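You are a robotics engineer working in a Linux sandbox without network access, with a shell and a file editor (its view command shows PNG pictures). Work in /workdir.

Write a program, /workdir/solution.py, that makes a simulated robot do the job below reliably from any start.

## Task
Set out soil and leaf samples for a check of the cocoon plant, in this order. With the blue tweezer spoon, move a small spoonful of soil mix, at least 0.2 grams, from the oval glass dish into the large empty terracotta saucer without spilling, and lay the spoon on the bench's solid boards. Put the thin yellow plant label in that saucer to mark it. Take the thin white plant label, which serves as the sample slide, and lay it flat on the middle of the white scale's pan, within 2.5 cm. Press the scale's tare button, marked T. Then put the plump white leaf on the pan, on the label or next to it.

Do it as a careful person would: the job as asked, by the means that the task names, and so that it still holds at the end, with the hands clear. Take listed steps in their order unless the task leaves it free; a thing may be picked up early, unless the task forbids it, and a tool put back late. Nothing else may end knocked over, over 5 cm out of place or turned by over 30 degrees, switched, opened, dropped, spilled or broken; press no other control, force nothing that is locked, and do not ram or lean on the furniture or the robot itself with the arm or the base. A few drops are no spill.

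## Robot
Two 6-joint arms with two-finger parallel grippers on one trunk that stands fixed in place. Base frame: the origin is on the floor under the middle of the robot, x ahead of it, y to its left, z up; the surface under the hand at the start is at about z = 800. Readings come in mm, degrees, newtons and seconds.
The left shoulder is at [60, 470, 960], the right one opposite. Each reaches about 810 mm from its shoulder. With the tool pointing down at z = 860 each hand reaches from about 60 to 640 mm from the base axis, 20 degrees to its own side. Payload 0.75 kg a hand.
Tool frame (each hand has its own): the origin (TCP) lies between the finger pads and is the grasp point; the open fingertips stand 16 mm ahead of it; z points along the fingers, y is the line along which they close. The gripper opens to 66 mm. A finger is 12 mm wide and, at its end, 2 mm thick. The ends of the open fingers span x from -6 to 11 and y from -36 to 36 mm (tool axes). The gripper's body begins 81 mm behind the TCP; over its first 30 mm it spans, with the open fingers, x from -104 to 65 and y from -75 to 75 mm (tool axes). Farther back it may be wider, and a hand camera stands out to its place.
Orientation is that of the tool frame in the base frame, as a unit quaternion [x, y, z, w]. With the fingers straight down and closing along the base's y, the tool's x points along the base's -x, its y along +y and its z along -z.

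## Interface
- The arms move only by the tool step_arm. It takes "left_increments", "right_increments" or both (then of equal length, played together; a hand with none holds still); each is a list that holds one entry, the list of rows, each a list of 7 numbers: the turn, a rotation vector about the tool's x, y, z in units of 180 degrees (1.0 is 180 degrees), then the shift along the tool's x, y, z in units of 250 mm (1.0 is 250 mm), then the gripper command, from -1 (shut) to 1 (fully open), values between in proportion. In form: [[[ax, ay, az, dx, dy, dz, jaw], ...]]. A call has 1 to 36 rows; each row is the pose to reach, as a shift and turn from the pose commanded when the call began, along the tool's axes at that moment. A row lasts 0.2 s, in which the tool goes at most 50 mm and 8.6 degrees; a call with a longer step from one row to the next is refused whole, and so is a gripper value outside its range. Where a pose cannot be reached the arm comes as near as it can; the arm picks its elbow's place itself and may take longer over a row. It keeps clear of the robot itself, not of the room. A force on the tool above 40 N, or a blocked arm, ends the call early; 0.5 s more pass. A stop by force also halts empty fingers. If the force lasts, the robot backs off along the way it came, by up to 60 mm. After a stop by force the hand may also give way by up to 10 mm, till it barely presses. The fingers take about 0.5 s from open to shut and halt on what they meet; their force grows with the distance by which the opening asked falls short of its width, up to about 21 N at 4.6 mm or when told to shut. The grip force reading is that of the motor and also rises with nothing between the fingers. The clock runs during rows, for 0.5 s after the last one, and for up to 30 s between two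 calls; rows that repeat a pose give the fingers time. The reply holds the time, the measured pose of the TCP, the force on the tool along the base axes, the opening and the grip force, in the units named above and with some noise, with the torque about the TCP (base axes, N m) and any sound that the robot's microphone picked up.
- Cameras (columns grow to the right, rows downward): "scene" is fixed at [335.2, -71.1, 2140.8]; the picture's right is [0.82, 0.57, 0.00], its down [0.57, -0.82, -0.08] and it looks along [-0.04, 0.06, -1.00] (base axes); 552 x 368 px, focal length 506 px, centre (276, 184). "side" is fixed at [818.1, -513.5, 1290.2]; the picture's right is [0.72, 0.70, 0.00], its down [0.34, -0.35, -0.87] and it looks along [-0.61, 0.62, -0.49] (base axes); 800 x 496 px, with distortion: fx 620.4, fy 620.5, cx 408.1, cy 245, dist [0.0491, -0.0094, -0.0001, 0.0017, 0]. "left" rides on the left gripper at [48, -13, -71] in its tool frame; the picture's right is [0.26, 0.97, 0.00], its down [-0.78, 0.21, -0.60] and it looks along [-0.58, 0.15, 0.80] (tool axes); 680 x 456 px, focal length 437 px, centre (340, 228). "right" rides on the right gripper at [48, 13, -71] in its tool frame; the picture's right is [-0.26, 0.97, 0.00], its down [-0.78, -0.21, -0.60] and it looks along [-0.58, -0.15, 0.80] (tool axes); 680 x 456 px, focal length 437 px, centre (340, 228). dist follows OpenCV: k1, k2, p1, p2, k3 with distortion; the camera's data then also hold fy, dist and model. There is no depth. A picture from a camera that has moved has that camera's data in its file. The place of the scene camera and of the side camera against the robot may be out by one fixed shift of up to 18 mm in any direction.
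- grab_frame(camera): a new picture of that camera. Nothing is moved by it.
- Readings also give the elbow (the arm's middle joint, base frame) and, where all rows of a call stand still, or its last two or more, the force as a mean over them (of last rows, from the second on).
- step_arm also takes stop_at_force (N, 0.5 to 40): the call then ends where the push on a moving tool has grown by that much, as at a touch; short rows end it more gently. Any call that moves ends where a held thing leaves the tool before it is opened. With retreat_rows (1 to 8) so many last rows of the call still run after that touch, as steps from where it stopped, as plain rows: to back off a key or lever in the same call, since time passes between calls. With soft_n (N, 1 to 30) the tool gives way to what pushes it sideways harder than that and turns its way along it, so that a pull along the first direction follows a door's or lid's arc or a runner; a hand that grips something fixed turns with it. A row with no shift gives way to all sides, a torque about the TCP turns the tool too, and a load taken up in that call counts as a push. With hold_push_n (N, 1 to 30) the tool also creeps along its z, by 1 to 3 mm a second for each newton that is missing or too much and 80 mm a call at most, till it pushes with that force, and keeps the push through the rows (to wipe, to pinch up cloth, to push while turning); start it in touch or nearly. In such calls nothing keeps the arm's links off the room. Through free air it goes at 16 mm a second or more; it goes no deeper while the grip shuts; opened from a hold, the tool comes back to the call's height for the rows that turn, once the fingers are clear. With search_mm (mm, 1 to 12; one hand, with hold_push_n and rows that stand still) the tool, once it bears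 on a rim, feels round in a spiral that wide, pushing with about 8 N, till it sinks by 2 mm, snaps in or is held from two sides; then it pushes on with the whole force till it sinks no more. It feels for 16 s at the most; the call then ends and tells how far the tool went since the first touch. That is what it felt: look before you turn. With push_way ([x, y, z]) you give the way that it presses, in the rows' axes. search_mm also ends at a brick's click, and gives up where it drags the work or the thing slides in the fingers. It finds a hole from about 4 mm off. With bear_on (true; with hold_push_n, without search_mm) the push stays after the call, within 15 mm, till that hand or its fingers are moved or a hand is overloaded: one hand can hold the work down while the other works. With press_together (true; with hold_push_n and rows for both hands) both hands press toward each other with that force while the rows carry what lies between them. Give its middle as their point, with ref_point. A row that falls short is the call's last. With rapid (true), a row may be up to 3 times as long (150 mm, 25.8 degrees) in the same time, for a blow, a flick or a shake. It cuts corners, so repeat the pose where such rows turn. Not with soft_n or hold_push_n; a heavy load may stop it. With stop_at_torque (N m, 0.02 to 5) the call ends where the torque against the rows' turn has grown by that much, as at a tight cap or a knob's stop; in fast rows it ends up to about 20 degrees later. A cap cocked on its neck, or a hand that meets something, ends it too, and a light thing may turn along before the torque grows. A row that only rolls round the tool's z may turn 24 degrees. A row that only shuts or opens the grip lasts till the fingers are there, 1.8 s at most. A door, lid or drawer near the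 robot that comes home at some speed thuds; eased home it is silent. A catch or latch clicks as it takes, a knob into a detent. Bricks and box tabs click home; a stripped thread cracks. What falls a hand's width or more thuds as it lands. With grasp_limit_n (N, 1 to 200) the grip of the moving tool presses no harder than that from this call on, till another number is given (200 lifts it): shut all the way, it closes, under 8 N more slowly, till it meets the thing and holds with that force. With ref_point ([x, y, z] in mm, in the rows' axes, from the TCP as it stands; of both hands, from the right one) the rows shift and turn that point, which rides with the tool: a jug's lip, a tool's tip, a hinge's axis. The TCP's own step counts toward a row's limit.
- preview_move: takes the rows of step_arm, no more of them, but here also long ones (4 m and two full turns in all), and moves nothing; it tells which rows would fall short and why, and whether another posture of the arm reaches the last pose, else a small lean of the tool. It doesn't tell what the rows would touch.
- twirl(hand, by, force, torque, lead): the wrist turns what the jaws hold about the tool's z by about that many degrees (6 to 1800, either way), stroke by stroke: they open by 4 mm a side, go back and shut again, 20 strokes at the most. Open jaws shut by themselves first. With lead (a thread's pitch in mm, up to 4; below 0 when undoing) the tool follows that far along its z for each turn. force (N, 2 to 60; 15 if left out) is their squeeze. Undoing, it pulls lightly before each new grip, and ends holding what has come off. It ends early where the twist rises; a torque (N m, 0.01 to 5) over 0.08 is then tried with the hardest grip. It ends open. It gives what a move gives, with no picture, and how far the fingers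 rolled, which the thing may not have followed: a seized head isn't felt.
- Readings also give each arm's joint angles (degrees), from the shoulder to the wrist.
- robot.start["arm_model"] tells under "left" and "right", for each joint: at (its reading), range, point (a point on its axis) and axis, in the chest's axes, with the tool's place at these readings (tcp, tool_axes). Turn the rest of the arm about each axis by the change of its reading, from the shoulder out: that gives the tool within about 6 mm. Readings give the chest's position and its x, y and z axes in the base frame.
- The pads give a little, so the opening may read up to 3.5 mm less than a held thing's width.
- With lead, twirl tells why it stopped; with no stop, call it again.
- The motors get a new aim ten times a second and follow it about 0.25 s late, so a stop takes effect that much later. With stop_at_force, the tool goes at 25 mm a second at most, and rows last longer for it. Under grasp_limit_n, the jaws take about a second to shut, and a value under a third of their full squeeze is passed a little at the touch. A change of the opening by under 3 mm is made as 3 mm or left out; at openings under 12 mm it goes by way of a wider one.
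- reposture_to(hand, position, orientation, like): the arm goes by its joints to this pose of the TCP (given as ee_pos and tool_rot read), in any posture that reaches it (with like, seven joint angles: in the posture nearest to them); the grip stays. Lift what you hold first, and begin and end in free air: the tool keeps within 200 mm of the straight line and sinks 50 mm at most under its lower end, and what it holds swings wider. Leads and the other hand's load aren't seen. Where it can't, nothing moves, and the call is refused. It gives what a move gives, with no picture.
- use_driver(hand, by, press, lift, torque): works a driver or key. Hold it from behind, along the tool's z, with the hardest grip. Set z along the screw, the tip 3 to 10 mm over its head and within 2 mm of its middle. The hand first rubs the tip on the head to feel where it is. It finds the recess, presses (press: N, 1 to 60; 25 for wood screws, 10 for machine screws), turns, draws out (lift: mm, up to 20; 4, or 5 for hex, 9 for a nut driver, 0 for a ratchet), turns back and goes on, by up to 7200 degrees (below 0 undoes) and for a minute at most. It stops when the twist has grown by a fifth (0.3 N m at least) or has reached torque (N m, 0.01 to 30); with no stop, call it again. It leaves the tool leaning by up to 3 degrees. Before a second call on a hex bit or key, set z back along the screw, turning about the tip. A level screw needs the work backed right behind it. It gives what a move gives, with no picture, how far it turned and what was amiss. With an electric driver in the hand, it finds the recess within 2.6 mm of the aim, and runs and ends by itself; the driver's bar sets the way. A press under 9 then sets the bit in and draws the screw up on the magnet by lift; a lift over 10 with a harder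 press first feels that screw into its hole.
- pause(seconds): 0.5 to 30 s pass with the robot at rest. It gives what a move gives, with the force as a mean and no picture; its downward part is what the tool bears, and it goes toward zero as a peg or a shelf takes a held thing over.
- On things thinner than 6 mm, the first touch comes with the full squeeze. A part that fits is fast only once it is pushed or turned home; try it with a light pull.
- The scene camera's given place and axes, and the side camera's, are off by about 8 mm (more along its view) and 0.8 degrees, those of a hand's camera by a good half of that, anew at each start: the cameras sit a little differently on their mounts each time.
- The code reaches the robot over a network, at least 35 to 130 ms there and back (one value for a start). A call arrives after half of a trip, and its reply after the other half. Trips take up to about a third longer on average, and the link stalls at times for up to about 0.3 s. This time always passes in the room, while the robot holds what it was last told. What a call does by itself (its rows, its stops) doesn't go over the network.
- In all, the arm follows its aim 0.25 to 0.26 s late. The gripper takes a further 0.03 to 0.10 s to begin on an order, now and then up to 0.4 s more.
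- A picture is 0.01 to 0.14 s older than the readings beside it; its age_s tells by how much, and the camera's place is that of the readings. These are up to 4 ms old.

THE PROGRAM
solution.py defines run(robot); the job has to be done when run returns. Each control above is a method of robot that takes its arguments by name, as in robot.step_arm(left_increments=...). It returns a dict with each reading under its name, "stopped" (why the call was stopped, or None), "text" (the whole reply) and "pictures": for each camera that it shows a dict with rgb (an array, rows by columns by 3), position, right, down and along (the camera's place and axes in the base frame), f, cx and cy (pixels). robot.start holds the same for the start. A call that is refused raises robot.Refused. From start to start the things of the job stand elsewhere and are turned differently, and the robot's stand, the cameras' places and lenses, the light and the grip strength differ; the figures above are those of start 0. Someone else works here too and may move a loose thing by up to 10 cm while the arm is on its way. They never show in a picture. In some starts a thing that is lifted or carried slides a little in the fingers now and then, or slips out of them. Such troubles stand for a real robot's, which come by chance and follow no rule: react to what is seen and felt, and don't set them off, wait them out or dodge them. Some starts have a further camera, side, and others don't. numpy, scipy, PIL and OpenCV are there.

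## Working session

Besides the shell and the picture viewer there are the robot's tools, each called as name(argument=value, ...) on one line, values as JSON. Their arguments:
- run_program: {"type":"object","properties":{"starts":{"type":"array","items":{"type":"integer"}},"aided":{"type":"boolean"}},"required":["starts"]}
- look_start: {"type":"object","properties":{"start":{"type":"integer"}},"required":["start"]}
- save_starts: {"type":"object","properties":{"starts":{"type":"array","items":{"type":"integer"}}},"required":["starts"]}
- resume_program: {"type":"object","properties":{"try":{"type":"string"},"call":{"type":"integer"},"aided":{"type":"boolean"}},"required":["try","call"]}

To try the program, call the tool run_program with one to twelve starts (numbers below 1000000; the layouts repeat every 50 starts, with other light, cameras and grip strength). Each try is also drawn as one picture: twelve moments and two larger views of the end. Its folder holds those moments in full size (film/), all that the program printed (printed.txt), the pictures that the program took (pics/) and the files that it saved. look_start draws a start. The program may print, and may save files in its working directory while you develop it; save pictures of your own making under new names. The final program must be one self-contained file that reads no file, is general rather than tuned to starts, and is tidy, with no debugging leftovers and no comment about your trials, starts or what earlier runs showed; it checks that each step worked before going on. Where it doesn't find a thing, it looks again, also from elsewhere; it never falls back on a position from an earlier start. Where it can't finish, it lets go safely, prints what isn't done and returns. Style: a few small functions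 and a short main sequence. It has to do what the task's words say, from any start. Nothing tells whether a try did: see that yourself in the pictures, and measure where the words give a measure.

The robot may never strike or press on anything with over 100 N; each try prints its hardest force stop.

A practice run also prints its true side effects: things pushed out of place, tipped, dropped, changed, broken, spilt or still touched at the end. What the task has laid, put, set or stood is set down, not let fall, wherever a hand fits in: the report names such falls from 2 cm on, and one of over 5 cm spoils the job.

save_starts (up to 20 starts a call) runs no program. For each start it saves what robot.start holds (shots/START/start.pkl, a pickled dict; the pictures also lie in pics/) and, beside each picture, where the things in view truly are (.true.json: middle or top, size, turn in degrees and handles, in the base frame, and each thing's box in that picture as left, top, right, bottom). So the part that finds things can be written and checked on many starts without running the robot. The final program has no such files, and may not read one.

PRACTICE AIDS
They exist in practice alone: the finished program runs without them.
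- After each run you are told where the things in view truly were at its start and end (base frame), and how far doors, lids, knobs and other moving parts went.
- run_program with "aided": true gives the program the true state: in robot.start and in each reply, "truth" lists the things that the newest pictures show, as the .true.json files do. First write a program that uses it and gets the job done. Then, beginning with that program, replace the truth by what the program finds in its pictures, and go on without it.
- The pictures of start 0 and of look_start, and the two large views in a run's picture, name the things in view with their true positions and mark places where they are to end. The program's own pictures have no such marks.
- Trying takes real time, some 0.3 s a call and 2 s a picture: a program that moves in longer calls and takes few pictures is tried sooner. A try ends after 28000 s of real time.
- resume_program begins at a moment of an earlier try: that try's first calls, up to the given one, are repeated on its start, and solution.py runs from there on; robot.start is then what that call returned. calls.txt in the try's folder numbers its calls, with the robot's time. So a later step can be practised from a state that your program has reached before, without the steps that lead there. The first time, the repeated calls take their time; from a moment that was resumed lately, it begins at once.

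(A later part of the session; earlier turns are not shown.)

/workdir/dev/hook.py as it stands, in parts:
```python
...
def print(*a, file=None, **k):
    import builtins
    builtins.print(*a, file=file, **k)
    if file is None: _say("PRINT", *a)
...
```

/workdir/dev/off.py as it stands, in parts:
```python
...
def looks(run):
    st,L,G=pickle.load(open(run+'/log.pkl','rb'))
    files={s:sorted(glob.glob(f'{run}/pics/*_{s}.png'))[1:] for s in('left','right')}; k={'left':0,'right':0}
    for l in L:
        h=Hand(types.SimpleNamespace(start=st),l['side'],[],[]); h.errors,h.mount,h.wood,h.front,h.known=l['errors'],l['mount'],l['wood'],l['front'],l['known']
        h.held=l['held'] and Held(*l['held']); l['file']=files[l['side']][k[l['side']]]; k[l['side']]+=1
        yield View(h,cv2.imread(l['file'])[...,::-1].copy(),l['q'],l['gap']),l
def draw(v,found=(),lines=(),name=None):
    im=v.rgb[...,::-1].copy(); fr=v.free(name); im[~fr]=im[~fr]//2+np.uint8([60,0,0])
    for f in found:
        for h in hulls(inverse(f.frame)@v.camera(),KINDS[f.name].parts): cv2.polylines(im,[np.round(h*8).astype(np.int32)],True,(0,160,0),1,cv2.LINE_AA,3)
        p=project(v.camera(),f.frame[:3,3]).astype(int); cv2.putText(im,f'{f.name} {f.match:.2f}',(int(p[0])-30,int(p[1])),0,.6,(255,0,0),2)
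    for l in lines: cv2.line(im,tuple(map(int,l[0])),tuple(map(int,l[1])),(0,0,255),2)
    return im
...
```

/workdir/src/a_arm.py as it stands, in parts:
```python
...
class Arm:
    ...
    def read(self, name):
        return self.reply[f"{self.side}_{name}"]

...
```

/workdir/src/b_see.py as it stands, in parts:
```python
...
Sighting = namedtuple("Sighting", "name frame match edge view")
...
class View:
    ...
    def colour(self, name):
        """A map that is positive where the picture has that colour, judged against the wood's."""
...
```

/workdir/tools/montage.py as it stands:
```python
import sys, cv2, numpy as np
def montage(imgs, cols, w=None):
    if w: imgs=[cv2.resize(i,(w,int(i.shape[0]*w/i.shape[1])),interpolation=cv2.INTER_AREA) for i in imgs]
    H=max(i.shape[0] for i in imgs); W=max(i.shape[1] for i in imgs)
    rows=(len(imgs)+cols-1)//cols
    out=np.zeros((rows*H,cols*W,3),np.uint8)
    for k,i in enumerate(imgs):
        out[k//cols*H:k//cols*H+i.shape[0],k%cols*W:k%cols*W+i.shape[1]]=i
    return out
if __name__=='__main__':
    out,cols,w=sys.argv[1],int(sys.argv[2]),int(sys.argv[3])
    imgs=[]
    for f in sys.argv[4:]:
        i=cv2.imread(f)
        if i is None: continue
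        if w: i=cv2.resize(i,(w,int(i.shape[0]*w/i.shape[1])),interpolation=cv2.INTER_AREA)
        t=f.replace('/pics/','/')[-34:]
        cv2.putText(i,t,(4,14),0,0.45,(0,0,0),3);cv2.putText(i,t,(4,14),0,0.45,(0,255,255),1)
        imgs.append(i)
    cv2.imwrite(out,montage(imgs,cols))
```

```bash
cd /workdir && ls runs | tail -12; ls runs/028_start13* ; cat runs/028_start13*/dev.txt | cut -c1-200; cat dev/hook.py; cat dev/off.py
```

```text
026_start13
026_start5
027_start58
027_start66
028_start13
028_start24
028_start25
028_start3
028_start30
028_start37
028_start40
028_start66
calls.txt
dev.txt
film
film.png
log.pkl
pics
printed.txt
solution.py
[2 5s] == park None
[24 42s] survey right front 221.3 cpu 9 saucer 1.00 432,-209; yellow label 0.96 577,-180; pot 0.85 574,-179; soil 0.97 409,-6; spoon 0.93 285,-300; pot 0.76 438,-242; pot 0.71 741,-305; pot 0.67 413,-
[24 42s] == survey None
[26 54s] locate saucer (432.1 -209.0 800.0 | 79 -0) m0.99 true [430.0, -210.0, 810.0] y-90.0 t0
[26 54s]   granules 0
[26 54s] == enough_soil False
[28 58s] locate soil (408.8 -7.4 837.0 | -179 -0) m0.95 true [410.0, -5.0, 826.0] y0.0 t0
[30 62s] locate spoon (285.3 -299.3 805.0 | 143 -0) m0.95 true [286.0, -300.0, 805.0] y143.0 t0
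[30 62s]   way cost 0.0 room 23 z axis [-0.59  0.45 -0.67]
[34 72s]   track spoon (281.4 -297.5 805.0 | 143 -0) m0.89 d4.3 true [286.0, -300.0, 805.0] y143.0 t0
[36 75s]   closed in, off by [ 1.  -1.   0.8] force [6.5, -3.4, 11.0]
[37 77s]   grip 0 -> 6.8 tip [ 271.4 -292.6  806. ]
[38 79s]   way cost 0.1 room 60 z axis [ 0.2   0.76 -0.62]
[41 88s]       held spoon [-5.   2.4  0.1] yaw/tilt 75.0 20 exp (382.5 -124.1 926.1 | 75 20) gap 6.8
[41 88s]   track soil (408.1 -0.3 837.0 | 168 -0) m0.95 d7.2 true [410.0, -5.0, 826.0] y0.0 t0
[43 100s]   way cost 0.2 room 14 z axis [ 0.45 -0.71 -0.54]
[46 108s]       held spoon [-5.6  1.7  0.8] yaw/tilt 68.0 4 exp (404.6 -275.4 870.6 | 68 -4) gap 6.8
[46 108s]   track saucer None true [430.0, -210.0, 810.0] y-90.0 t0
[49 113s]       held spoon [-6.1  1.3  1.8] yaw/tilt 69.0 4 exp (329.5 -421.7 889.6 | 68 -4) gap 6.8
[49 113s] locate saucer (431.0 -213.4 800.0 | 73 -0) m0.90 true [430.0, -210.0, 810.0] y-90.0 t0
[49 113s]   way cost 0.2 room 14 z axis [ 0.45 -0.71 -0.54]
[53 120s]       held spoon [-7.3  1.3  1.4] yaw/tilt 68.0 4 exp (406.0 -278.7 870.1 | 68 -4) gap 6.8
[53 120s]   track saucer None true [430.0, -210.0, 810.0] y-90.0 t0
[56 125s]       held spoon [-11.1   1.6   1.1] yaw/tilt 68.0 4 exp (329.7 -427.3 890.7 | 68 -4) gap 6.5
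[56 125s] locate saucer (431.4 -212.0 800.0 | 73 -0) m0.92 true [430.0, -210.0, 810.0] y-90.0 t0
[56 125s]   way cost 0.2 room 14 z axis [ 0.45 -0.71 -0.54]
[61 132s]       held spoon [-10.9   1.8   0.7] yaw/tilt 69.0 4 exp (404.7 -276.4 870.1 | 69 -4) gap 6.5
[61 132s]   track saucer None true [430.0, -210.0, 810.0] y-90.0 t0
[64 138s]       held spoon [-11.8   1.3   1.3] yaw/tilt 68.0 4 exp (331.6 -425.5 891.5 | 68 -4) gap 6.5
[64 138s] locate saucer (431.2 -212.0 800.0 | 72 -0) m0.91 true [430.0, -210.0, 810.0] y-90.0 t0
[64 138s] PRINT move_soil: the saucer is not where it was seen
[71 152s]     ~ tweezer spoon [290.0, -306.0, 806.0] -> [292.0, -302.0, 807.0] 142.0 32
[71 152s]   grip 26 -> 26.5 tip [ 271.2 -291.9  807.1]
[72 154s] == recover None
[72 154s] == move_soil None
[74 161s] locate saucer (431.7 -209.1 800.0 | 75 -0) m0.99 true [430.0, -210.0, 810.0] y-90.0 t0
[74 161s]   granules 0
[74 161s] == enough_soil False
[76 165s] locate soil (407.9 -7.5 837.0 | -177 -0) m0.94 true [410.0, -5.0, 826.0] y0.0 t0
[102 212s] survey right front 221.3 cpu 16 saucer 1.00 433,-209; yellow label 0.96 576,-179; pot 0.85 573,-179; soil 0.96 410,-6; pot 0.71 437,-241; spoon 0.76 296,-303; pot 0.73 740,-305; pot 0.69 55
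[128 262s] survey right front 221.3 cpu 18 saucer 1.00 432,-209; yellow label 0.96 572,-179; pot 0.85 574,-178; soil 0.96 411,-5; pot 0.71 422,-247; spoon 0.75 296,-302; pot 0.69 554,-225; pot 0.69 73
[133 273s] PRINT move_soil: the spoon was not found
[134 274s]   grip 66 -> 66.0 tip [ 191.1 -340.8 1043.8]
[134 274s] == recover None
[134 274s] == move_soil None
[136 278s] locate saucer (432.1 -209.4 800.0 | 73 -0) m0.99 true [430.0, -210.0, 810.0] y-90.0 t0
[136 278s]   granules 0
[136 278s] == enough_soil False
[138 282s] locate soil (407.7 -8.2 837.0 | -177 -0) m0.95 true [410.0, -5.0, 826.0] y0.0 t0
[164 329s] survey right front 221.3 cpu 21 saucer 0.99 432,-209; yellow label 0.96 569,-179; pot 0.85 573,-179; soil 0.96 410,-5; pot 0.71 422,-246; spoon 0.76 295,-302; pot 0.70 737,-318; pot 0.68 55
[190 378s] survey right front 221.3 cpu 23 saucer 1.00 432,-209; yellow label 0.97 567,-180; pot 0.85 573,-179; soil 0.96 410,-6; pot 0.71 438,-241; spoon 0.79 298,-302; pot 0.73 741,-307; pot 0.69 55
[195 389s] PRINT move_soil: the spoon was not found
[196 390s]   grip 66 -> 66.0 tip [ 191.8 -339.5 1044.4]
[196 390s] == recover None
[196 390s] == move_soil None
[198 395s] locate saucer (432.2 -209.0 800.0 | 72 -0) m0.99 true [430.0, -210.0, 810.0] y-90.0 t0
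[198 395s]   granules 0
[198 395s] == enough_soil False
[200 398s] locate soil (407.9 -8.0 837.0 | -177 -0) m0.95 true [410.0, -5.0, 826.0] y0.0 t0
[201 402s]     ~ tweezer spoon [293.0, -301.0, 807.0] -> [291.0, -304.0, 806.0] 142.0 6
[226 445s] survey right front 221.3 cpu 26 saucer 0.99 432,-209; yellow label 0.97 568,-179; pot 0.85 573,-179; soil 0.96 410,-6; spoon 0.92 291,-302; pot 0.72 437,-241; pot 0.71 738,-318; pot 0.68 55
[252 494s] survey right front 221.3 cpu 28 saucer 1.00 433,-209; yellow label 0.96 569,-179; pot 0.85 573,-179; soil 0.96 411,-6; spoon 0.94 291,-302; pot 0.72 438,-241; pot 0.73 739,-307; pot 0.68 55
[257 505s] PRINT move_soil: the spoon was not found
[258 507s]   grip 66 -> 66.0 tip [ 186.9 -340.4 1045.4]
[258 507s] == recover None
[258 507s] == move_soil None
[260 511s] locate saucer (431.7 -209.3 800.0 | 81 -0) m0.99 true [430.0, -210.0, 810.0] y-90.0 t0
[260 511s]   granules 0
[260 511s] == enough_soil False
[262 514s] locate soil (408.2 -7.2 837.0 | -178 -0) m0.95 true [410.0, -5.0, 826.0] y0.0 t0
[288 562s] survey right front 221.3 cpu 30 saucer 0.99 433,-209; yellow label 0.96 566,-180; pot 0.85 572,-180; soil 0.96 410,-6; spoon 0.91 291,-302; pot 0.72 438,-242; pot 0.73 740,-307; pot 0.68 55
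[314 611s] survey right front 221.3 cpu 32 saucer 0.99 433,-209; yellow label 0.97 567,-179; pot 0.85 573,-179; soil 0.96 411,-6; spoon 0.92 291,-301; pot 0.71 423,-245; pot 0.74 740,-305; pot 0.68 55
[319 621s] PRINT move_soil: the spoon was not found
[320 623s]   grip 66 -> 66.0 tip [ 186.6 -340.1 1044.8]
[320 623s] == recover None
[320 623s] == move_soil None
[322 627s] locate saucer (431.8 -209.2 800.0 | 77 -0) m0.99 true [430.0, -210.0, 810.0] y-90.0 t0
[322 627s]   granules 0
[322 627s] == enough_soil False
[323 630s] == park None
[323 630s] PRINT Not done: soil into the saucer, empty spoon onto the boards, yellow label into the saucer, white label onto the pan, tare, leaf onto the pan
[323 630s] cpu 32


# ======================= DEV ONLY: logging against the truth
import pickle, time, traceback, os
_H = []; _T = {}; _LOOKS = []; _LOG = []; _T0 = time.process_time()
_NAMES = {"spoon": "tweezer spoon", "saucer": "pot saucer", "soil": "oval glass dish", "scale": "kitchen scale", "leaf": "cocoon plant leaf",
          "button": "kitchen scale tare button", "small saucer": "fertiliser saucer"}
def _note(truth):
    for t in truth or []:
        if "centre" not in t: continue
        n = t["name"]
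        if n == "plant label": n = "white label" if t["centre"][1] > 20 else "yellow label"
        if n == "little terracotta pot": n = "potL" if t["centre"][1] > 20 else "potR"
        if n in _T and np.linalg.norm(np.subtract(_T[n]["centre"], t["centre"])) > 3 and "prong" not in n and not any(h.held and _NAMES.get(h.held.name, h.held.name) in (n, "") or h.held and "label" in h.held.name and "label" in n for h in _H):
            _say("    ~", n, _T[n]["centre"], "->", t["centre"], t.get("yaw"), t.get("tilt"))
        _T[n] = dict(t, _n=_N[0])
def _tr(name, side="right"):
    if name == "pot": name = "potL" if side == "left" else "potR"
    return _T.get(_NAMES.get(name, name))
def _f(frame): return "(%.1f %.1f %.1f | %.0f %.0f)" % (*frame[:3, 3], yaw_of(frame[:3, 0]), -np.degrees(np.arcsin(frame[2, 0])))
def _ts(name, side):
    t = _tr(name, side)
    return "" if t is None else "true %s y%s t%s" % (t["centre"], t.get("yaw"), t.get("tilt"))
_OUT = open("dev.txt", "w")
def _say(*a): print("[%d %.0fs]" % (_N[0], _N[1]), *a, file=_OUT, flush=True)
def print(*a, file=None, **k):
    import builtins
    builtins.print(*a, file=file, **k)
    if file is None: _say("PRINT", *a)
_N = [0, 0]
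class _Spy:
    def __init__(s, r): s.r = r; s.start = r.start; s.Refused = r.Refused; _note(r.start.get("truth"))
    def __getattr__(s, k):
        f = getattr(s.r, k)
        def g(**kw):
            out = f(**kw); _N[0] += 1; _N[1] = out.get("time", _N[1]); _note(out.get("truth"))
            if "heard" in out.get("text", ""): _say([l for l in out["text"].split("\n") if "heard" in l])
            if out.get("stopped"): _say("STOP", out["stopped"])
            return out
        return g
def _wrap(cls, name, after):
    f = getattr(cls, name)
    def g(self, *a, **k):
        out = f(self, *a, **k); after(self, out, *a, **k); return out
    g.__name__ = name
    setattr(cls, name, g)
def _look(h, v):
    _LOOKS.append(dict(n=_N[0], side=h.side, q=v.q, gap=v.gap, held=None if h.held is None else tuple(h.held), truth=dict(_T), known=dict(h.known),
                       errors=h.errors.copy(), mount=h.mount.copy(), wood=h.wood, front=h.front, by=[f.name for f in traceback.extract_stack()[-7:-2]]))
_wrap(Hand, "look", _look)
_REL = {}
def _rel(h, *a, **k):
    if not h.held: return
    t = _tr(h.held.name)
    if t and t.get("_n") == _N[0]:
        E = h.tool() @ inverse(h.held.tool); r = apply(E, [0, 0, 0]) - t["centre"]
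        _say("      held", h.held.name, np.round(-r @ E[:3, :3], 1), "yaw/tilt", t.get("yaw"), t.get("tilt"), "exp", _f(E), "gap", h.read("finger_gap"))
_wrap(Hand, "look", _rel)
_wrap(Hand, "__init__", lambda h, *a: _H.append(h))
_mp = marks_on_pan
def marks_on_pan(h):
    o = _mp(h); _say("  marks", len(o), np.round(o.mean(0)) if len(o) else ""); return o
_wrap(Hand, "survey", lambda h, o: _say("survey", h.side, "front %.1f" % h.front, "cpu %.0f" % (time.process_time() - _T0), "; ".join("%s %.2f %.0f,%.0f" % (s.name, s.match, *s.frame[:2, 3]) for s in h.guesses)))
_wrap(Hand, "locate", lambda h, o, n: _say("locate", n, _f(o.frame), "m%.2f" % o.match, _ts(n, h.side)))
_wrap(Hand, "choose", lambda h, o, w, *a: _say("  way cost %.1f room %.0f" % (o.cost, h.room(np.concatenate([apply(f, hand_points(o.opening)) for f in o.poses]), *a).min()), "z axis", np.round(o.poses[-1][:3, 2], 2)))
_wrap(View, "track", lambda v, o, n, f, *a, **k: _say("  track", n, None if o is None else "%s m%.2f d%.1f" % (_f(o.frame), o.match, distance(o.frame, f)), _ts(n, v.hand.side)))
_wrap(Arm, "grip", lambda h, o, op, *a, **k: _say("  grip", round(op), "->", h.read("finger_gap"), "tip", np.round(apply(h.tool(), [0, 0, TIP]), 1)))
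_wrap(Arm, "close_in", lambda h, o, g: _say("  closed in, off by", np.round(h.tool()[:3, 3] - g[:3, 3], 1), "force", h.read("wrist_force")))
def _sent(h, o, aims, **k): _LOG.append((h.side, h.aim.copy(), h.direction.copy(), h.joints(), h.chain.solve(h.command, h.aim)[0], _N[0], h.read('wrist_force')))
_wrap(Arm, "send", _sent)
_gr = granules
def granules(h):
    o = _gr(h); _say("  granules", len(o)); return o
_sf = safely
def safely(a, h):
    o = _sf(a, h); _say("==", a.__name__, o); return o
_run = run
def run(robot):
    try:
        (globals().get("_test") or _run)(_Spy(robot))
    except Exception:
        print(traceback.format_exc())
    finally:
        st = {k: v for k, v in robot.start.items() if k != "pictures"}
        pickle.dump((st, _LOOKS, _LOG), open("log.pkl", "wb")); _say("cpu %.0f" % (time.process_time() - _T0))
# offline access to a run's looks: for v,l in looks('runs/013_start0')
import pickle,sys,time,types,glob,os,re
exec(''.join(open('/workdir/src/'+f).read() for f in ('a_arm.py','b_see.py','c_hand.py','d_job.py')))
sys.path.insert(0,'/workdir/tools'); from montage import montage
np.set_printoptions(precision=1,suppress=True,linewidth=200)
def looks(run):
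    st,L,G=pickle.load(open(run+'/log.pkl','rb'))
    files={s:sorted(glob.glob(f'{run}/pics/*_{s}.png'))[1:] for s in('left','right')}; k={'left':0,'right':0}
    for l in L:
        h=Hand(types.SimpleNamespace(start=st),l['side'],[],[]); h.errors,h.mount,h.wood,h.front,h.known=l['errors'],l['mount'],l['wood'],l['front'],l['known']
        h.held=l['held'] and Held(*l['held']); l['file']=files[l['side']][k[l['side']]]; k[l['side']]+=1
        yield View(h,cv2.imread(l['file'])[...,::-1].copy(),l['q'],l['gap']),l
def draw(v,found=(),lines=(),name=None):
    im=v.rgb[...,::-1].copy(); fr=v.free(name); im[~fr]=im[~fr]//2+np.uint8([60,0,0])
    for f in found:
        for h in hulls(inverse(f.frame)@v.camera(),KINDS[f.name].parts): cv2.polylines(im,[np.round(h*8).astype(np.int32)],True,(0,160,0),1,cv2.LINE_AA,3)
        p=project(v.camera(),f.frame[:3,3]).astype(int); cv2.putText(im,f'{f.name} {f.match:.2f}',(int(p[0])-30,int(p[1])),0,.6,(255,0,0),2)
    for l in lines: cv2.line(im,tuple(map(int,l[0])),tuple(map(int,l[1])),(0,0,255),2)
    return im
def fs(frame): return "(%.1f %.1f %.1f | %.0f %.0f)" % (*frame[:3, 3], yaw_of(frame[:3, 0]), -np.degrees(np.arcsin(frame[2, 0])))
```

```bash
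cd /workdir && cat > dev/t1.py <<'E'
exec(open('dev/off.py').read())
ims=[]
for v,l in looks('runs/028_start13'):
    if l['n'] in (41,46,49,53,78,79) or (l['n']>76 and l['n']<84):
        print(l['n'],l['by'],l['file'])
        if l['n'] in(46,53):
            S=Sighting('saucer',l['known']['saucer'],0,None,v)
            ims.append(draw(v,[S],name='saucer')); ims.append(np.dstack([(v.colour('clay')>0).astype(np.uint8)*255]*3))
        elif l['n'] in (49,78): ims.append(draw(v))
for i,im in enumerate(ims): cv2.imwrite(f'/tmp/i{i}.png',im)
print(len(ims))
E
python3 dev/t1.py && python3 tools/montage.py view/a.png 2 680 /tmp/i0.png /tmp/i1.png /tmp/i2.png /tmp/i5.png
```

```text
41 ['safely', 'safely', 'move_soil', 'scoop', 'g'] runs/028_start13/pics/052_right.png
46 ['safely', 'move_soil', 'pour', 'approach', 'g'] runs/028_start13/pics/059_right.png
49 ['g', 'locate', 'find_near', 'look_at', 'g'] runs/028_start13/pics/063_right.png
53 ['safely', 'move_soil', 'pour', 'approach', 'g'] runs/028_start13/pics/068_right.png
78 ['g', 'locate', 'find_near', 'look_at', 'g'] runs/028_start13/pics/098_right.png
81 ['g', 'locate', 'find_near', 'look_at', 'g'] runs/028_start13/pics/102_right.png
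83 ['g', 'locate', 'g', 'survey', 'g'] runs/028_start13/pics/104_right.png
6
```

View /workdir/view/a.png

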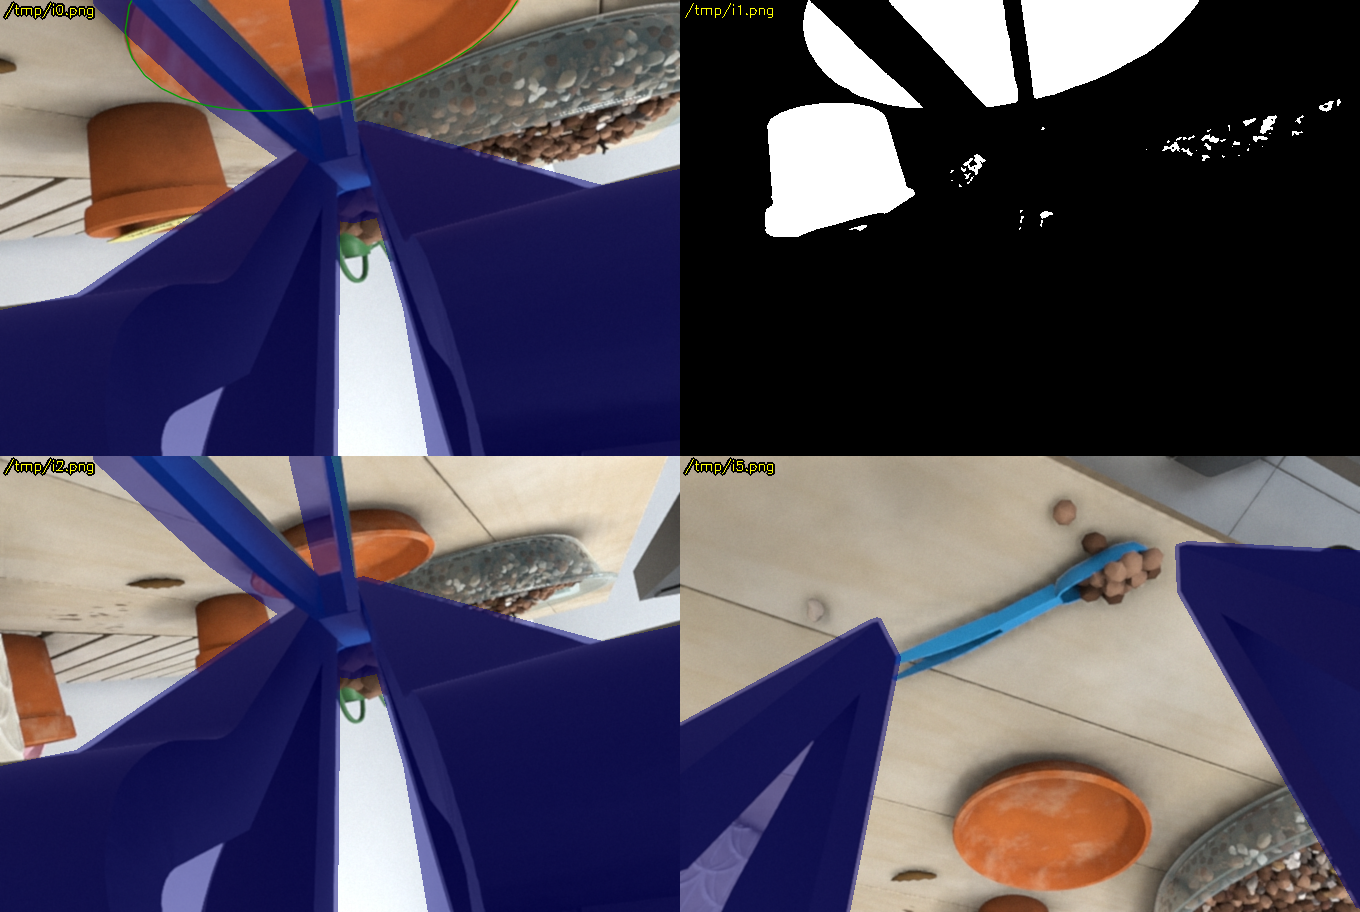

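```bash
cd /workdir && for s in 3 24 25 30 37 40 66; do echo "--- $s"; grep -E "granules|closed in|grip |held|marks|track|PRINT|~|STOP" runs/028_start$s/dev.txt | sed -E 's/ true .*//; s/ exp \(.*\)//; s/ force .*//' | tr -s ' ' | cut -d']' -f2- | tr '\n' ';' | cut -c1-1900; echo; done
```

```text
--- 3
 granules 0; track spoon (266.8 -213.9 805.0 | 47 -0) m0.93 d0.2; closed in, off by [-0.1 -1.7 -0.2]; grip 0 -> 6.8 tip [ 274.9 -206.1 804.9]; closed in, off by [ 0.7 -0.2 0.9]; grip 19 -> 18.9 tip [ 267. -202.6 806.4]; track spoon (269.8 -213.7 805.0 | 99 -0) m0.93 d1.0; closed in, off by [0. 0.7 0.7]; grip 0 -> 6.8 tip [ 268.6 -200.8 806. ]; held spoon [-3.8 -5.7 -0.1] yaw/tilt 90.0 20 gap 6.8; track soil (379.9 15.0 837.0 | -178 -0) m0.89 d6.4; held spoon [-2.1 -5.5 0.7] yaw/tilt 67.0 4 gap 6.8; track saucer (422.4 -200.6 800.0 | 128 -0) m0.65 d1.2; closed in, off by [0.8 0.1 2.2]; grip 19 -> 18.9 tip [ 268.6 -200.7 809.4]; granules 952; granules 933; track yellow label (569.3 -177.2 861.0 | 0 -0) m0.97 d0.6; closed in, off by [-0.8 0.6 1.8]; grip 0 -> 15.9 tip [ 568.7 -175.7 859.6]; held yellow label [ 1.8 -1.1 -2.1] yaw/tilt 0.0 0 gap 15.9; track saucer (423.5 -201.3 800.0 | 160 -0) m0.96 d0.6; closed in, off by [-0.3 -1. -0.2]; grip 28 -> 27.8 tip [ 421.3 -208.7 809.8]; marks 0 ; track white label (575.7 168.3 848.5 | -1 -76) m0.99 d3.8; closed in, off by [ 0.5 -0.8 2. ]; grip 0 -> 15.7 tip [589.4 167.2 886.7]; held white label [ 4.8 1. -2.1] yaw/tilt 0.0 9 gap 15.7; track scale (386.0 238.1 800.0 | 180 -0) m0.99 d1.0; closed in, off by [ 1.5 -1.1 2.4]; grip 28 -> 27.8 tip [446.4 235.4 823. ]; marks 160 [16. -3.]; track button (299.3 183.5 800.0 | 146 -0) m0.92 d0.5; grip 0 -> 0.0 tip [299.9 183.5 845.3]; marks 164 [15. -3.]; track leaf (510.2 359.3 805.0 | -171 -0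) m0.84 d1.3; closed in, off by [ 0.6 -0. 0.6]; grip 0 -> 11.1 tip [510.5 359.1 802.9]; held leaf [-2.2 -1.8 0.4] yaw/tilt -180.0 30 gap 11.1; track scale (385.9 238.1 800.0 | 180 -0) m1.00 d0.6; closed in, off by [ 0.4 -1.4 2.5]; grip 23 -> 23.2 tip [405.4 256.4 824.7]; marks 627 [ 6. 13.]; PRINT All done.;

--- 24
 granules 0; track spoon (310.6 -228.2 805.0 | 54 -0) m0.94 d1.2; closed in, off by [-0.3 0. 0.2]; grip 0 -> 7.0 tip [ 317.7 -218.3 805.4]; closed in, off by [-0.4 0.9 0.6]; grip 19 -> 19.0 tip [ 307.8 -216. 807. ]; track spoon (309.4 -227.4 805.0 | 100 -0) m0.93 d0.9; closed in, off by [ 2.1 -0.5 2.3]; grip 0 -> 7.0 tip [ 309.6 -216.1 807.4]; held spoon [-0.9 -9.3 0.7] yaw/tilt 74.0 20 gap 7.0; track soil (448.8 -7.5 837.0 | 175 -0) m0.91 d0.5; held spoon [-0.1 -9.5 0.5] yaw/tilt 67.0 4 gap 7.0; track saucer None; held spoon [-1. -9.8 0.2] yaw/tilt 67.0 4 gap 7.0; held spoon [-3.7 -9.3 0.9] yaw/tilt 67.0 3 gap 7.0; track saucer (475.8 -242.2 800.0 | 76 -0) m0.61 d0.9; closed in, off by [-0.6 0.3 0.2]; grip 19 -> 19.0 tip [ 309.1 -216.2 808.3]; granules 830; granules 806; track yellow label (615.5 -179.8 861.0 | 0 -0) m0.98 d0.7; closed in, off by [-0.1 0.5 0.9]; grip 0 -> 15.9 tip [ 616. -177.8 860.7]; held yellow label [ 5.2 3.2 -0.1] yaw/tilt -15.0 0 gap 15.9; track saucer (476.8 -243.5 800.0 | 86 -0) m0.97 d1.2; closed in, off by [0.3 1. 1.9]; grip 28 -> 27.8 tip [ 475.8 -248. 813.8]; marks 0 ; track white label (627.7 170.6 848.5 | -0 -76) m0.99 d8.1; closed in, off by [-0.2 -1.8 5.3]; grip 0 -> 15.6 tip [640.3 168.6 889.7]; held white label [ 5.3 -1.9 2. ] yaw/tilt 0.0 7 gap 15.6; track scale (435.6 240.0 800.0 | 179 -0) m0.99 d1.6; closed in, off by [-0.5 -0.1 0.2]; grip 28 -> 27.8 tip [495.9 237.2 822.7]; marks 161 [14. -2.]; track button (348.6 184.5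 800.0 | 155 -0) m0.94 d0.4; grip 0 -> 0.0 tip [347.1 184.8 844.9]; marks 157 [13. -2.]; track leaf (659.1 251.2 805.0 | 171 -0) m0.89 d1.4; closed in, off by [-0.6 -1. 2.7]; grip 0 -> 10.7 tip [659. 250.4 807.3]; held leaf [-3.4 0.1 2.3] yaw/tilt 0.0 30 gap 10.7; track scale (435.4 239.4 800.0 | -180 -0) m1.00 d1.1; closed in, off by [ 0.1 1.3 -0.9]; grip 23 -> 22.6 tip [453.5 219.6 825.8]; marks 567 [ 4. -13.]; 

--- 25
 granules 0; track spoon (375.0 -219.9 805.0 | 86 -0) m0.91 d1.2; closed in, off by [-0.1 -0.3 0.8]; grip 0 -> 7.0 tip [ 376.1 -208.1 806. ]; held spoon [-2.2 0.1 0.4] yaw/tilt 75.0 21 gap 7.0; track soil (504.4 52.5 837.0 | 176 -0) m0.70 d6.4; held spoon [-2.9 -0.3 0.2] yaw/tilt 67.0 4 gap 7.0; track saucer (482.7 -158.0 800.0 | 66 -0) m0.67 d1.4; closed in, off by [-0.6 -1.1 -0.1]; grip 19 -> 19.0 tip [ 372.4 -209.5 806.5]; granules 287; granules 297; track yellow label (625.8 -128.8 861.0 | 0 -0) m0.98 d1.4; closed in, off by [-1. -0.2 0.4]; grip 0 -> 15.9 tip [ 624.8 -129.1 858.2]; held yellow label [-4.7 -0.7 -0.5] yaw/tilt 0.0 0 gap 15.9; track saucer (482.9 -159.3 800.0 | 84 -0) m0.99 d1.1; closed in, off by [-1.1 -0.5 -0.1]; grip 28 -> 27.8 tip [ 480.8 -167.6 809.1]; marks 0 ; track white label (638.6 219.3 848.5 | -0 -76) m0.99 d3.8; closed in, off by [-2. -1.8 2.6]; grip 0 -> 15.9 tip [649.4 217.6 886.5]; held white label [-6.5 0.1 -3.6] yaw/tilt 0.0 9 gap 15.9; track scale (448.9 288.1 800.0 | -180 -0) m1.00 d1.3; closed in, off by [0.3 0.2 0.3]; grip 28 -> 27.8 tip [506.6 286.5 822.9]; marks 156 [16. -1.]; track button (362.4 233.3 800.0 | 160 -0) m0.96 d0.4; grip 0 -> 0.0 tip [361.7 232.5 844.7]; marks 159 [16. -1.]; track leaf (597.8 283.9 805.0 | 134 -0) m0.84 d0.4; closed in, off by [1.9 0.5 3.9]; grip 0 -> 11.2 tip [600.5 284.6 805.9];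 held leaf [11.4 -3.8 0.3] yaw/tilt -179.0 17 gap 10.9; track scale (448.6 288.4 800.0 | -180 -0) m1.00 d1.0; closed in, off by [-0.8 0.1 -0.1]; grip 23 -> 22.9 tip [466.8 310.8 823.8]; marks 586 [ 6. 15.]; PRINT All done.;

--- 30
 granules 0; ~ tweezer spoon [286.0, -155.0, 805.0] -> [270.0, -213.0, 805.0] 43.0 1; track spoon None; track spoon (273.4 -208.4 805.0 | 43 -0) m0.92 d1.0; closed in, off by [-1.6 -1. -1. ]; grip 0 -> 6.9 tip [ 280.2 -200. 804.8]; closed in, off by [1.1 1. 1. ]; grip 19 -> 18.9 tip [ 271.2 -197.7 806.4]; track spoon (274.3 -209.1 805.0 | 99 -0) m0.82 d2.0; closed in, off by [1.2 0.9 1.2]; grip 0 -> 6.9 tip [ 273.9 -196.1 806.3]; held spoon [-1.8 -0.7 -1.6] yaw/tilt 75.0 20 gap 6.9; track soil (405.4 49.9 837.0 | 168 -0) m0.92 d7.3; held spoon [-5.1 -1.3 0.4] yaw/tilt 77.0 4 gap 6.9; track saucer (431.5 -157.8 800.0 | 81 -0) m0.99 d1.6; closed in, off by [-0.6 -0.6 -0.5]; grip 19 -> 18.9 tip [ 272.8 -196.8 806.5]; granules 721; granules 712; track yellow label (577.1 -128.9 861.0 | 0 -0) m0.96 d2.6; closed in, off by [ 0.4 -0.5 -0.3]; grip 0 -> 15.9 tip [ 578.2 -128.9 857.8]; held yellow label [-6.3 -1.5 0.4] yaw/tilt 0.0 0 gap 15.9; track saucer (432.7 -159.0 800.0 | 77 -0) m0.90 d0.8; closed in, off by [1. 1.2 1.9]; grip 28 -> 27.8 tip [ 435. -166.2 810.7]; marks 0 ; track white label (581.5 215.5 848.5 | -2 -76) m0.99 d3.2; closed in, off by [ 0.7 -1.2 3.1]; grip 0 -> 15.9 tip [594.9 214. 887. ]; held white label [0.1 4.6 1.3] yaw/tilt -1.0 9 gap 15.9; track scale (389.0 284.2 800.0 | -180 -0) m0.96 d0.2; closed in, off by [-0.6 0. -0.9]; grip 28 -> 27.8 tip [446.9 281.1 820.2]; marks 156 [11. -2.]; track button (303.1 228.4 800.0 | 154 -0) m0.95 d0.3; grip 0 -> 0.0 tip [303.4 229.9 844.5]; marks 160 [12. -2.]; track leaf (451.2 389.8 805.0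 | 166 -0) m0.85 d0.6; closed in, off by [-1.4 0.1 0.5]; grip 0 -> 9.2 tip [449.9 389.6 807.4]; held leaf [ 4.5 -3.9 0.6] yaw/tilt 149.0 39 gap 9.2; track scale (389.2 285.9 800.0 | 179 -0) m1.00 d1.8; closed in, off by [0.4 0.3 0.6]; grip 21 -> 21.4 tip [405.8 305.9 827.1]; marks 647 [ 6. 17.]; PRINT All done.;

--- 37
 granules 0; track spoon (337.4 -275.9 805.0 | 134 -0) m0.91 d1.5; closed in, off by [ 0.6 -0.6 0.6]; grip 0 -> 6.8 tip [ 330.1 -267.4 805.7]; held spoon [-2.6 -3.5 0.1] yaw/tilt 75.0 20 gap 6.8; track soil (453.5 49.5 837.0 | 168 -0) m0.92 d7.6; held spoon [-9. -4.1 0.3] yaw/tilt 67.0 5 gap 6.8; track saucer (478.5 -156.7 800.0 | 96 -0) m0.97 d2.3; closed in, off by [ 0.5 -0.1 1.4]; grip 19 -> 18.6 tip [ 336.7 -265.3 806.9]; granules 857; granules 807; track yellow label (622.0 -129.5 861.0 | 0 -0) m0.98 d1.6; closed in, off by [-0.2 2.5 0.9]; grip 0 -> 16.0 tip [ 620.4 -127.6 858.7]; held yellow label [-2.9 2.2 -0. ] yaw/tilt -31.0 1 gap 16.0; track saucer (478.8 -160.7 800.0 | 76 -0) m0.96 d2.2; closed in, off by [0.3 0.1 1.7]; grip 28 -> 27.8 tip [ 474.7 -164.4 811.2]; marks 0 ; track white label (631.0 221.9 848.5 | 0 -76) m0.98 d2.5; closed in, off by [-1. -1.7 2.5]; grip 0 -> 15.8 tip [642.6 220. 887.2]; held white label [ 0.3 -3.1 -1.8] yaw/tilt 0.0 8 gap 15.8; track scale (441.2 291.7 800.0 | 180 -0) m1.00 d0.9; closed in, off by [0.2 0. 1.5]; grip 28 -> 27.8 tip [499.8 289.7 824.6]; marks 160 [15. -1.]; track button (354.7 236.9 800.0 | 160 -0) m0.94 d0.4; grip 0 -> 0.0 tip [354.7 237.2 845.7]; marks 156 [15. -2.]; track leaf (699.1 297.8 805.0 | 150 -0) m0.87 d1.1; closed in, off by [-0.2 0.5 1.4]; grip 0 -> 10.6 tip [698.8 296.6 804.3]; held leaf [0.2 3.4 1.4] yaw/tilt 0.0 30 gap 10.6; track scale (442.5 291.6 800.0 | 180 -0) m1.00 d2.4; closed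 in, off by [-0.6 2.8 -1.9]; ~ white label [460.0, 288.0, 818.0] -> [460.0, 293.0, 818.0] -2.0 0; grip 23 -> 22.6 tip [460.6 273.1 821.9]; marks 596 [ 7. -11.]; PRINT All done.;

--- 40
 granules 0; track spoon (307.3 -218.7 805.0 | 70 -0) m0.90 d1.9; closed in, off by [ 1.5 -1.2 -0.2]; grip 0 -> 7.0 tip [ 313.8 -208.5 805.2]; held spoon [-1.1 -6.4 0.7] yaw/tilt 75.0 20 gap 7.3; track soil (400.8 2.9 837.0 | 163 -0) m0.95 d8.8; held spoon [-1.5 -6.6 0.2] yaw/tilt 78.0 4 gap 7.3; track saucer (427.6 -206.2 800.0 | 101 -0) m0.94 d1.2; closed in, off by [-0.2 0.3 -1.2]; grip 19 -> 18.9 tip [ 308. -206. 805.2]; granules 717; granules 702; track yellow label (568.4 -176.8 861.0 | 0 -0) m0.98 d0.2; closed in, off by [0.6 0.8 1.3]; grip 0 -> 15.8 tip [ 567.7 -176.5 858.9]; held yellow label [ 2.4 -0.7 -1.2] yaw/tilt -30.0 0 gap 15.8; track saucer (427.5 -207.1 800.0 | 84 -0) m0.97 d0.1; closed in, off by [-1.7 0.7 1.4]; grip 28 -> 27.9 tip [ 420.4 -212.7 811.1]; ~ yellow label [421.0, -218.0, 810.0] -> [420.0, -221.0, 809.0] -25.0 29; marks 0 ; track white label (573.6 168.0 848.5 | 1 -76) m0.99 d4.0; closed in, off by [0.6 0.6 1.1]; grip 0 -> 15.6 tip [587.1 169.3 885.2]; held white label [ 7.6 2.2 -5.6] yaw/tilt 2.0 12 gap 15.6; track scale (383.9 238.9 800.0 | 179 -0) m0.99 d2.0; closed in, off by [-0.7 0.8 0.2]; grip 28 -> 27.7 tip [440.4 242. 821.3]; marks 160 [12. 2.]; track button (296.2 182.7 800.0 | 147 -0) m0.90 d0.5; grip 0 -> 0.0 tip [296.2 183.3 845.4]; marks 166 [13. 1.]; track leaf (605.6 248.9 805.0 | 170 -0) m0.89 d1.0; closed in, off by [0.7 0.1 0.2]; grip 0 -> 11.0 tip [606.8 249. 803.6]; held leaf [-6.9 -2.3 -0. ] yaw/tilt 0.0 30 gap 11.0; track scale (384.1 237.4 800.0 | 180 -0) m1.00 d3.0; closed in, off by [-1.9 1.2 -0.3]; grip 23 -> 23.1 tip [401.1 260.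 823. ]; marks 584 [ 3. 20.]; PRINT All done.;

--- 66
 granules 0; track spoon (324.1 -354.8 805.0 | 139 -0) m0.90 d1.5; closed in, off by [-0.4 0.6 0.5]; grip 0 -> 6.7 tip [ 315.1 -345.8 805.7]; held spoon [-0.8 -2.3 1. ] yaw/tilt 75.0 20 gap 6.7; track soil (457.7 -53.1 837.0 | 171 -0) m0.94 d4.7; held spoon [-0.7 -3.2 0.8] yaw/tilt 68.0 4 gap 6.7; track saucer (478.9 -259.1 800.0 | 68 -0) m0.64 d1.3; closed in, off by [-0.5 0.1 -0.3]; grip 19 -> 18.9 tip [ 322.3 -342. 806.2]; granules 373; granules 395; track yellow label (624.8 -229.8 861.0 | 0 -0) m0.97 d2.8; closed in, off by [-0.5 -0.5 1.3]; grip 0 -> 15.7 tip [ 623.4 -231.6 857.9]; held yellow label [-4.2 -0.9 0.7] yaw/tilt -15.0 0 gap 15.7; track saucer (480.1 -260.5 800.0 | 113 -0) m0.92 d1.0; closed in, off by [ 0.1 -0.7 -0.3]; grip 28 -> 27.8 tip [ 476.4 -270.7 808.7]; marks 0 ; track white label (634.0 121.0 848.5 | -1 -76) m0.99 d1.8; closed in, off by [-0.7 -0.7 1.7]; grip 0 -> 15.7 tip [646.2 120.2 886. ]; held white label [-3.3 0.3 -1.1] yaw/tilt 29.0 8 gap 15.7; track scale (444.4 191.0 800.0 | -180 -0) m1.00 d0.5; closed in, off by [1.2 0.8 1.2]; grip 28 -> 27.8 tip [498. 211. 823.]; marks 160 [13. 6.]; track button (358.4 136.7 800.0 | 149 -0) m0.95 d0.2; grip 0 -> 0.0 tip [358.8 136.8 844.5]; marks 154 [13. 6.]; track leaf (727.1 197.1 805.0 | -134 -0) m0.83 d2.4; closed in, off by [-1.3 -2.1 4. ]; grip 0 -> 10.9 tip [725.3 194.6 807.3]; held leaf [ 7.7 -4.3 2.7] yaw/tilt 5.0 31 gap 10.9; track scale (441.5 191.0 800.0 | 180 -0) m1.00 d3.3; closed in, off by [-0.3 0.1 -1.1]; grip 23 -> 23.0 tip [467.6 170.5 825.3]; marks 586 [ 7. -13.]; PRINT All done.;
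```

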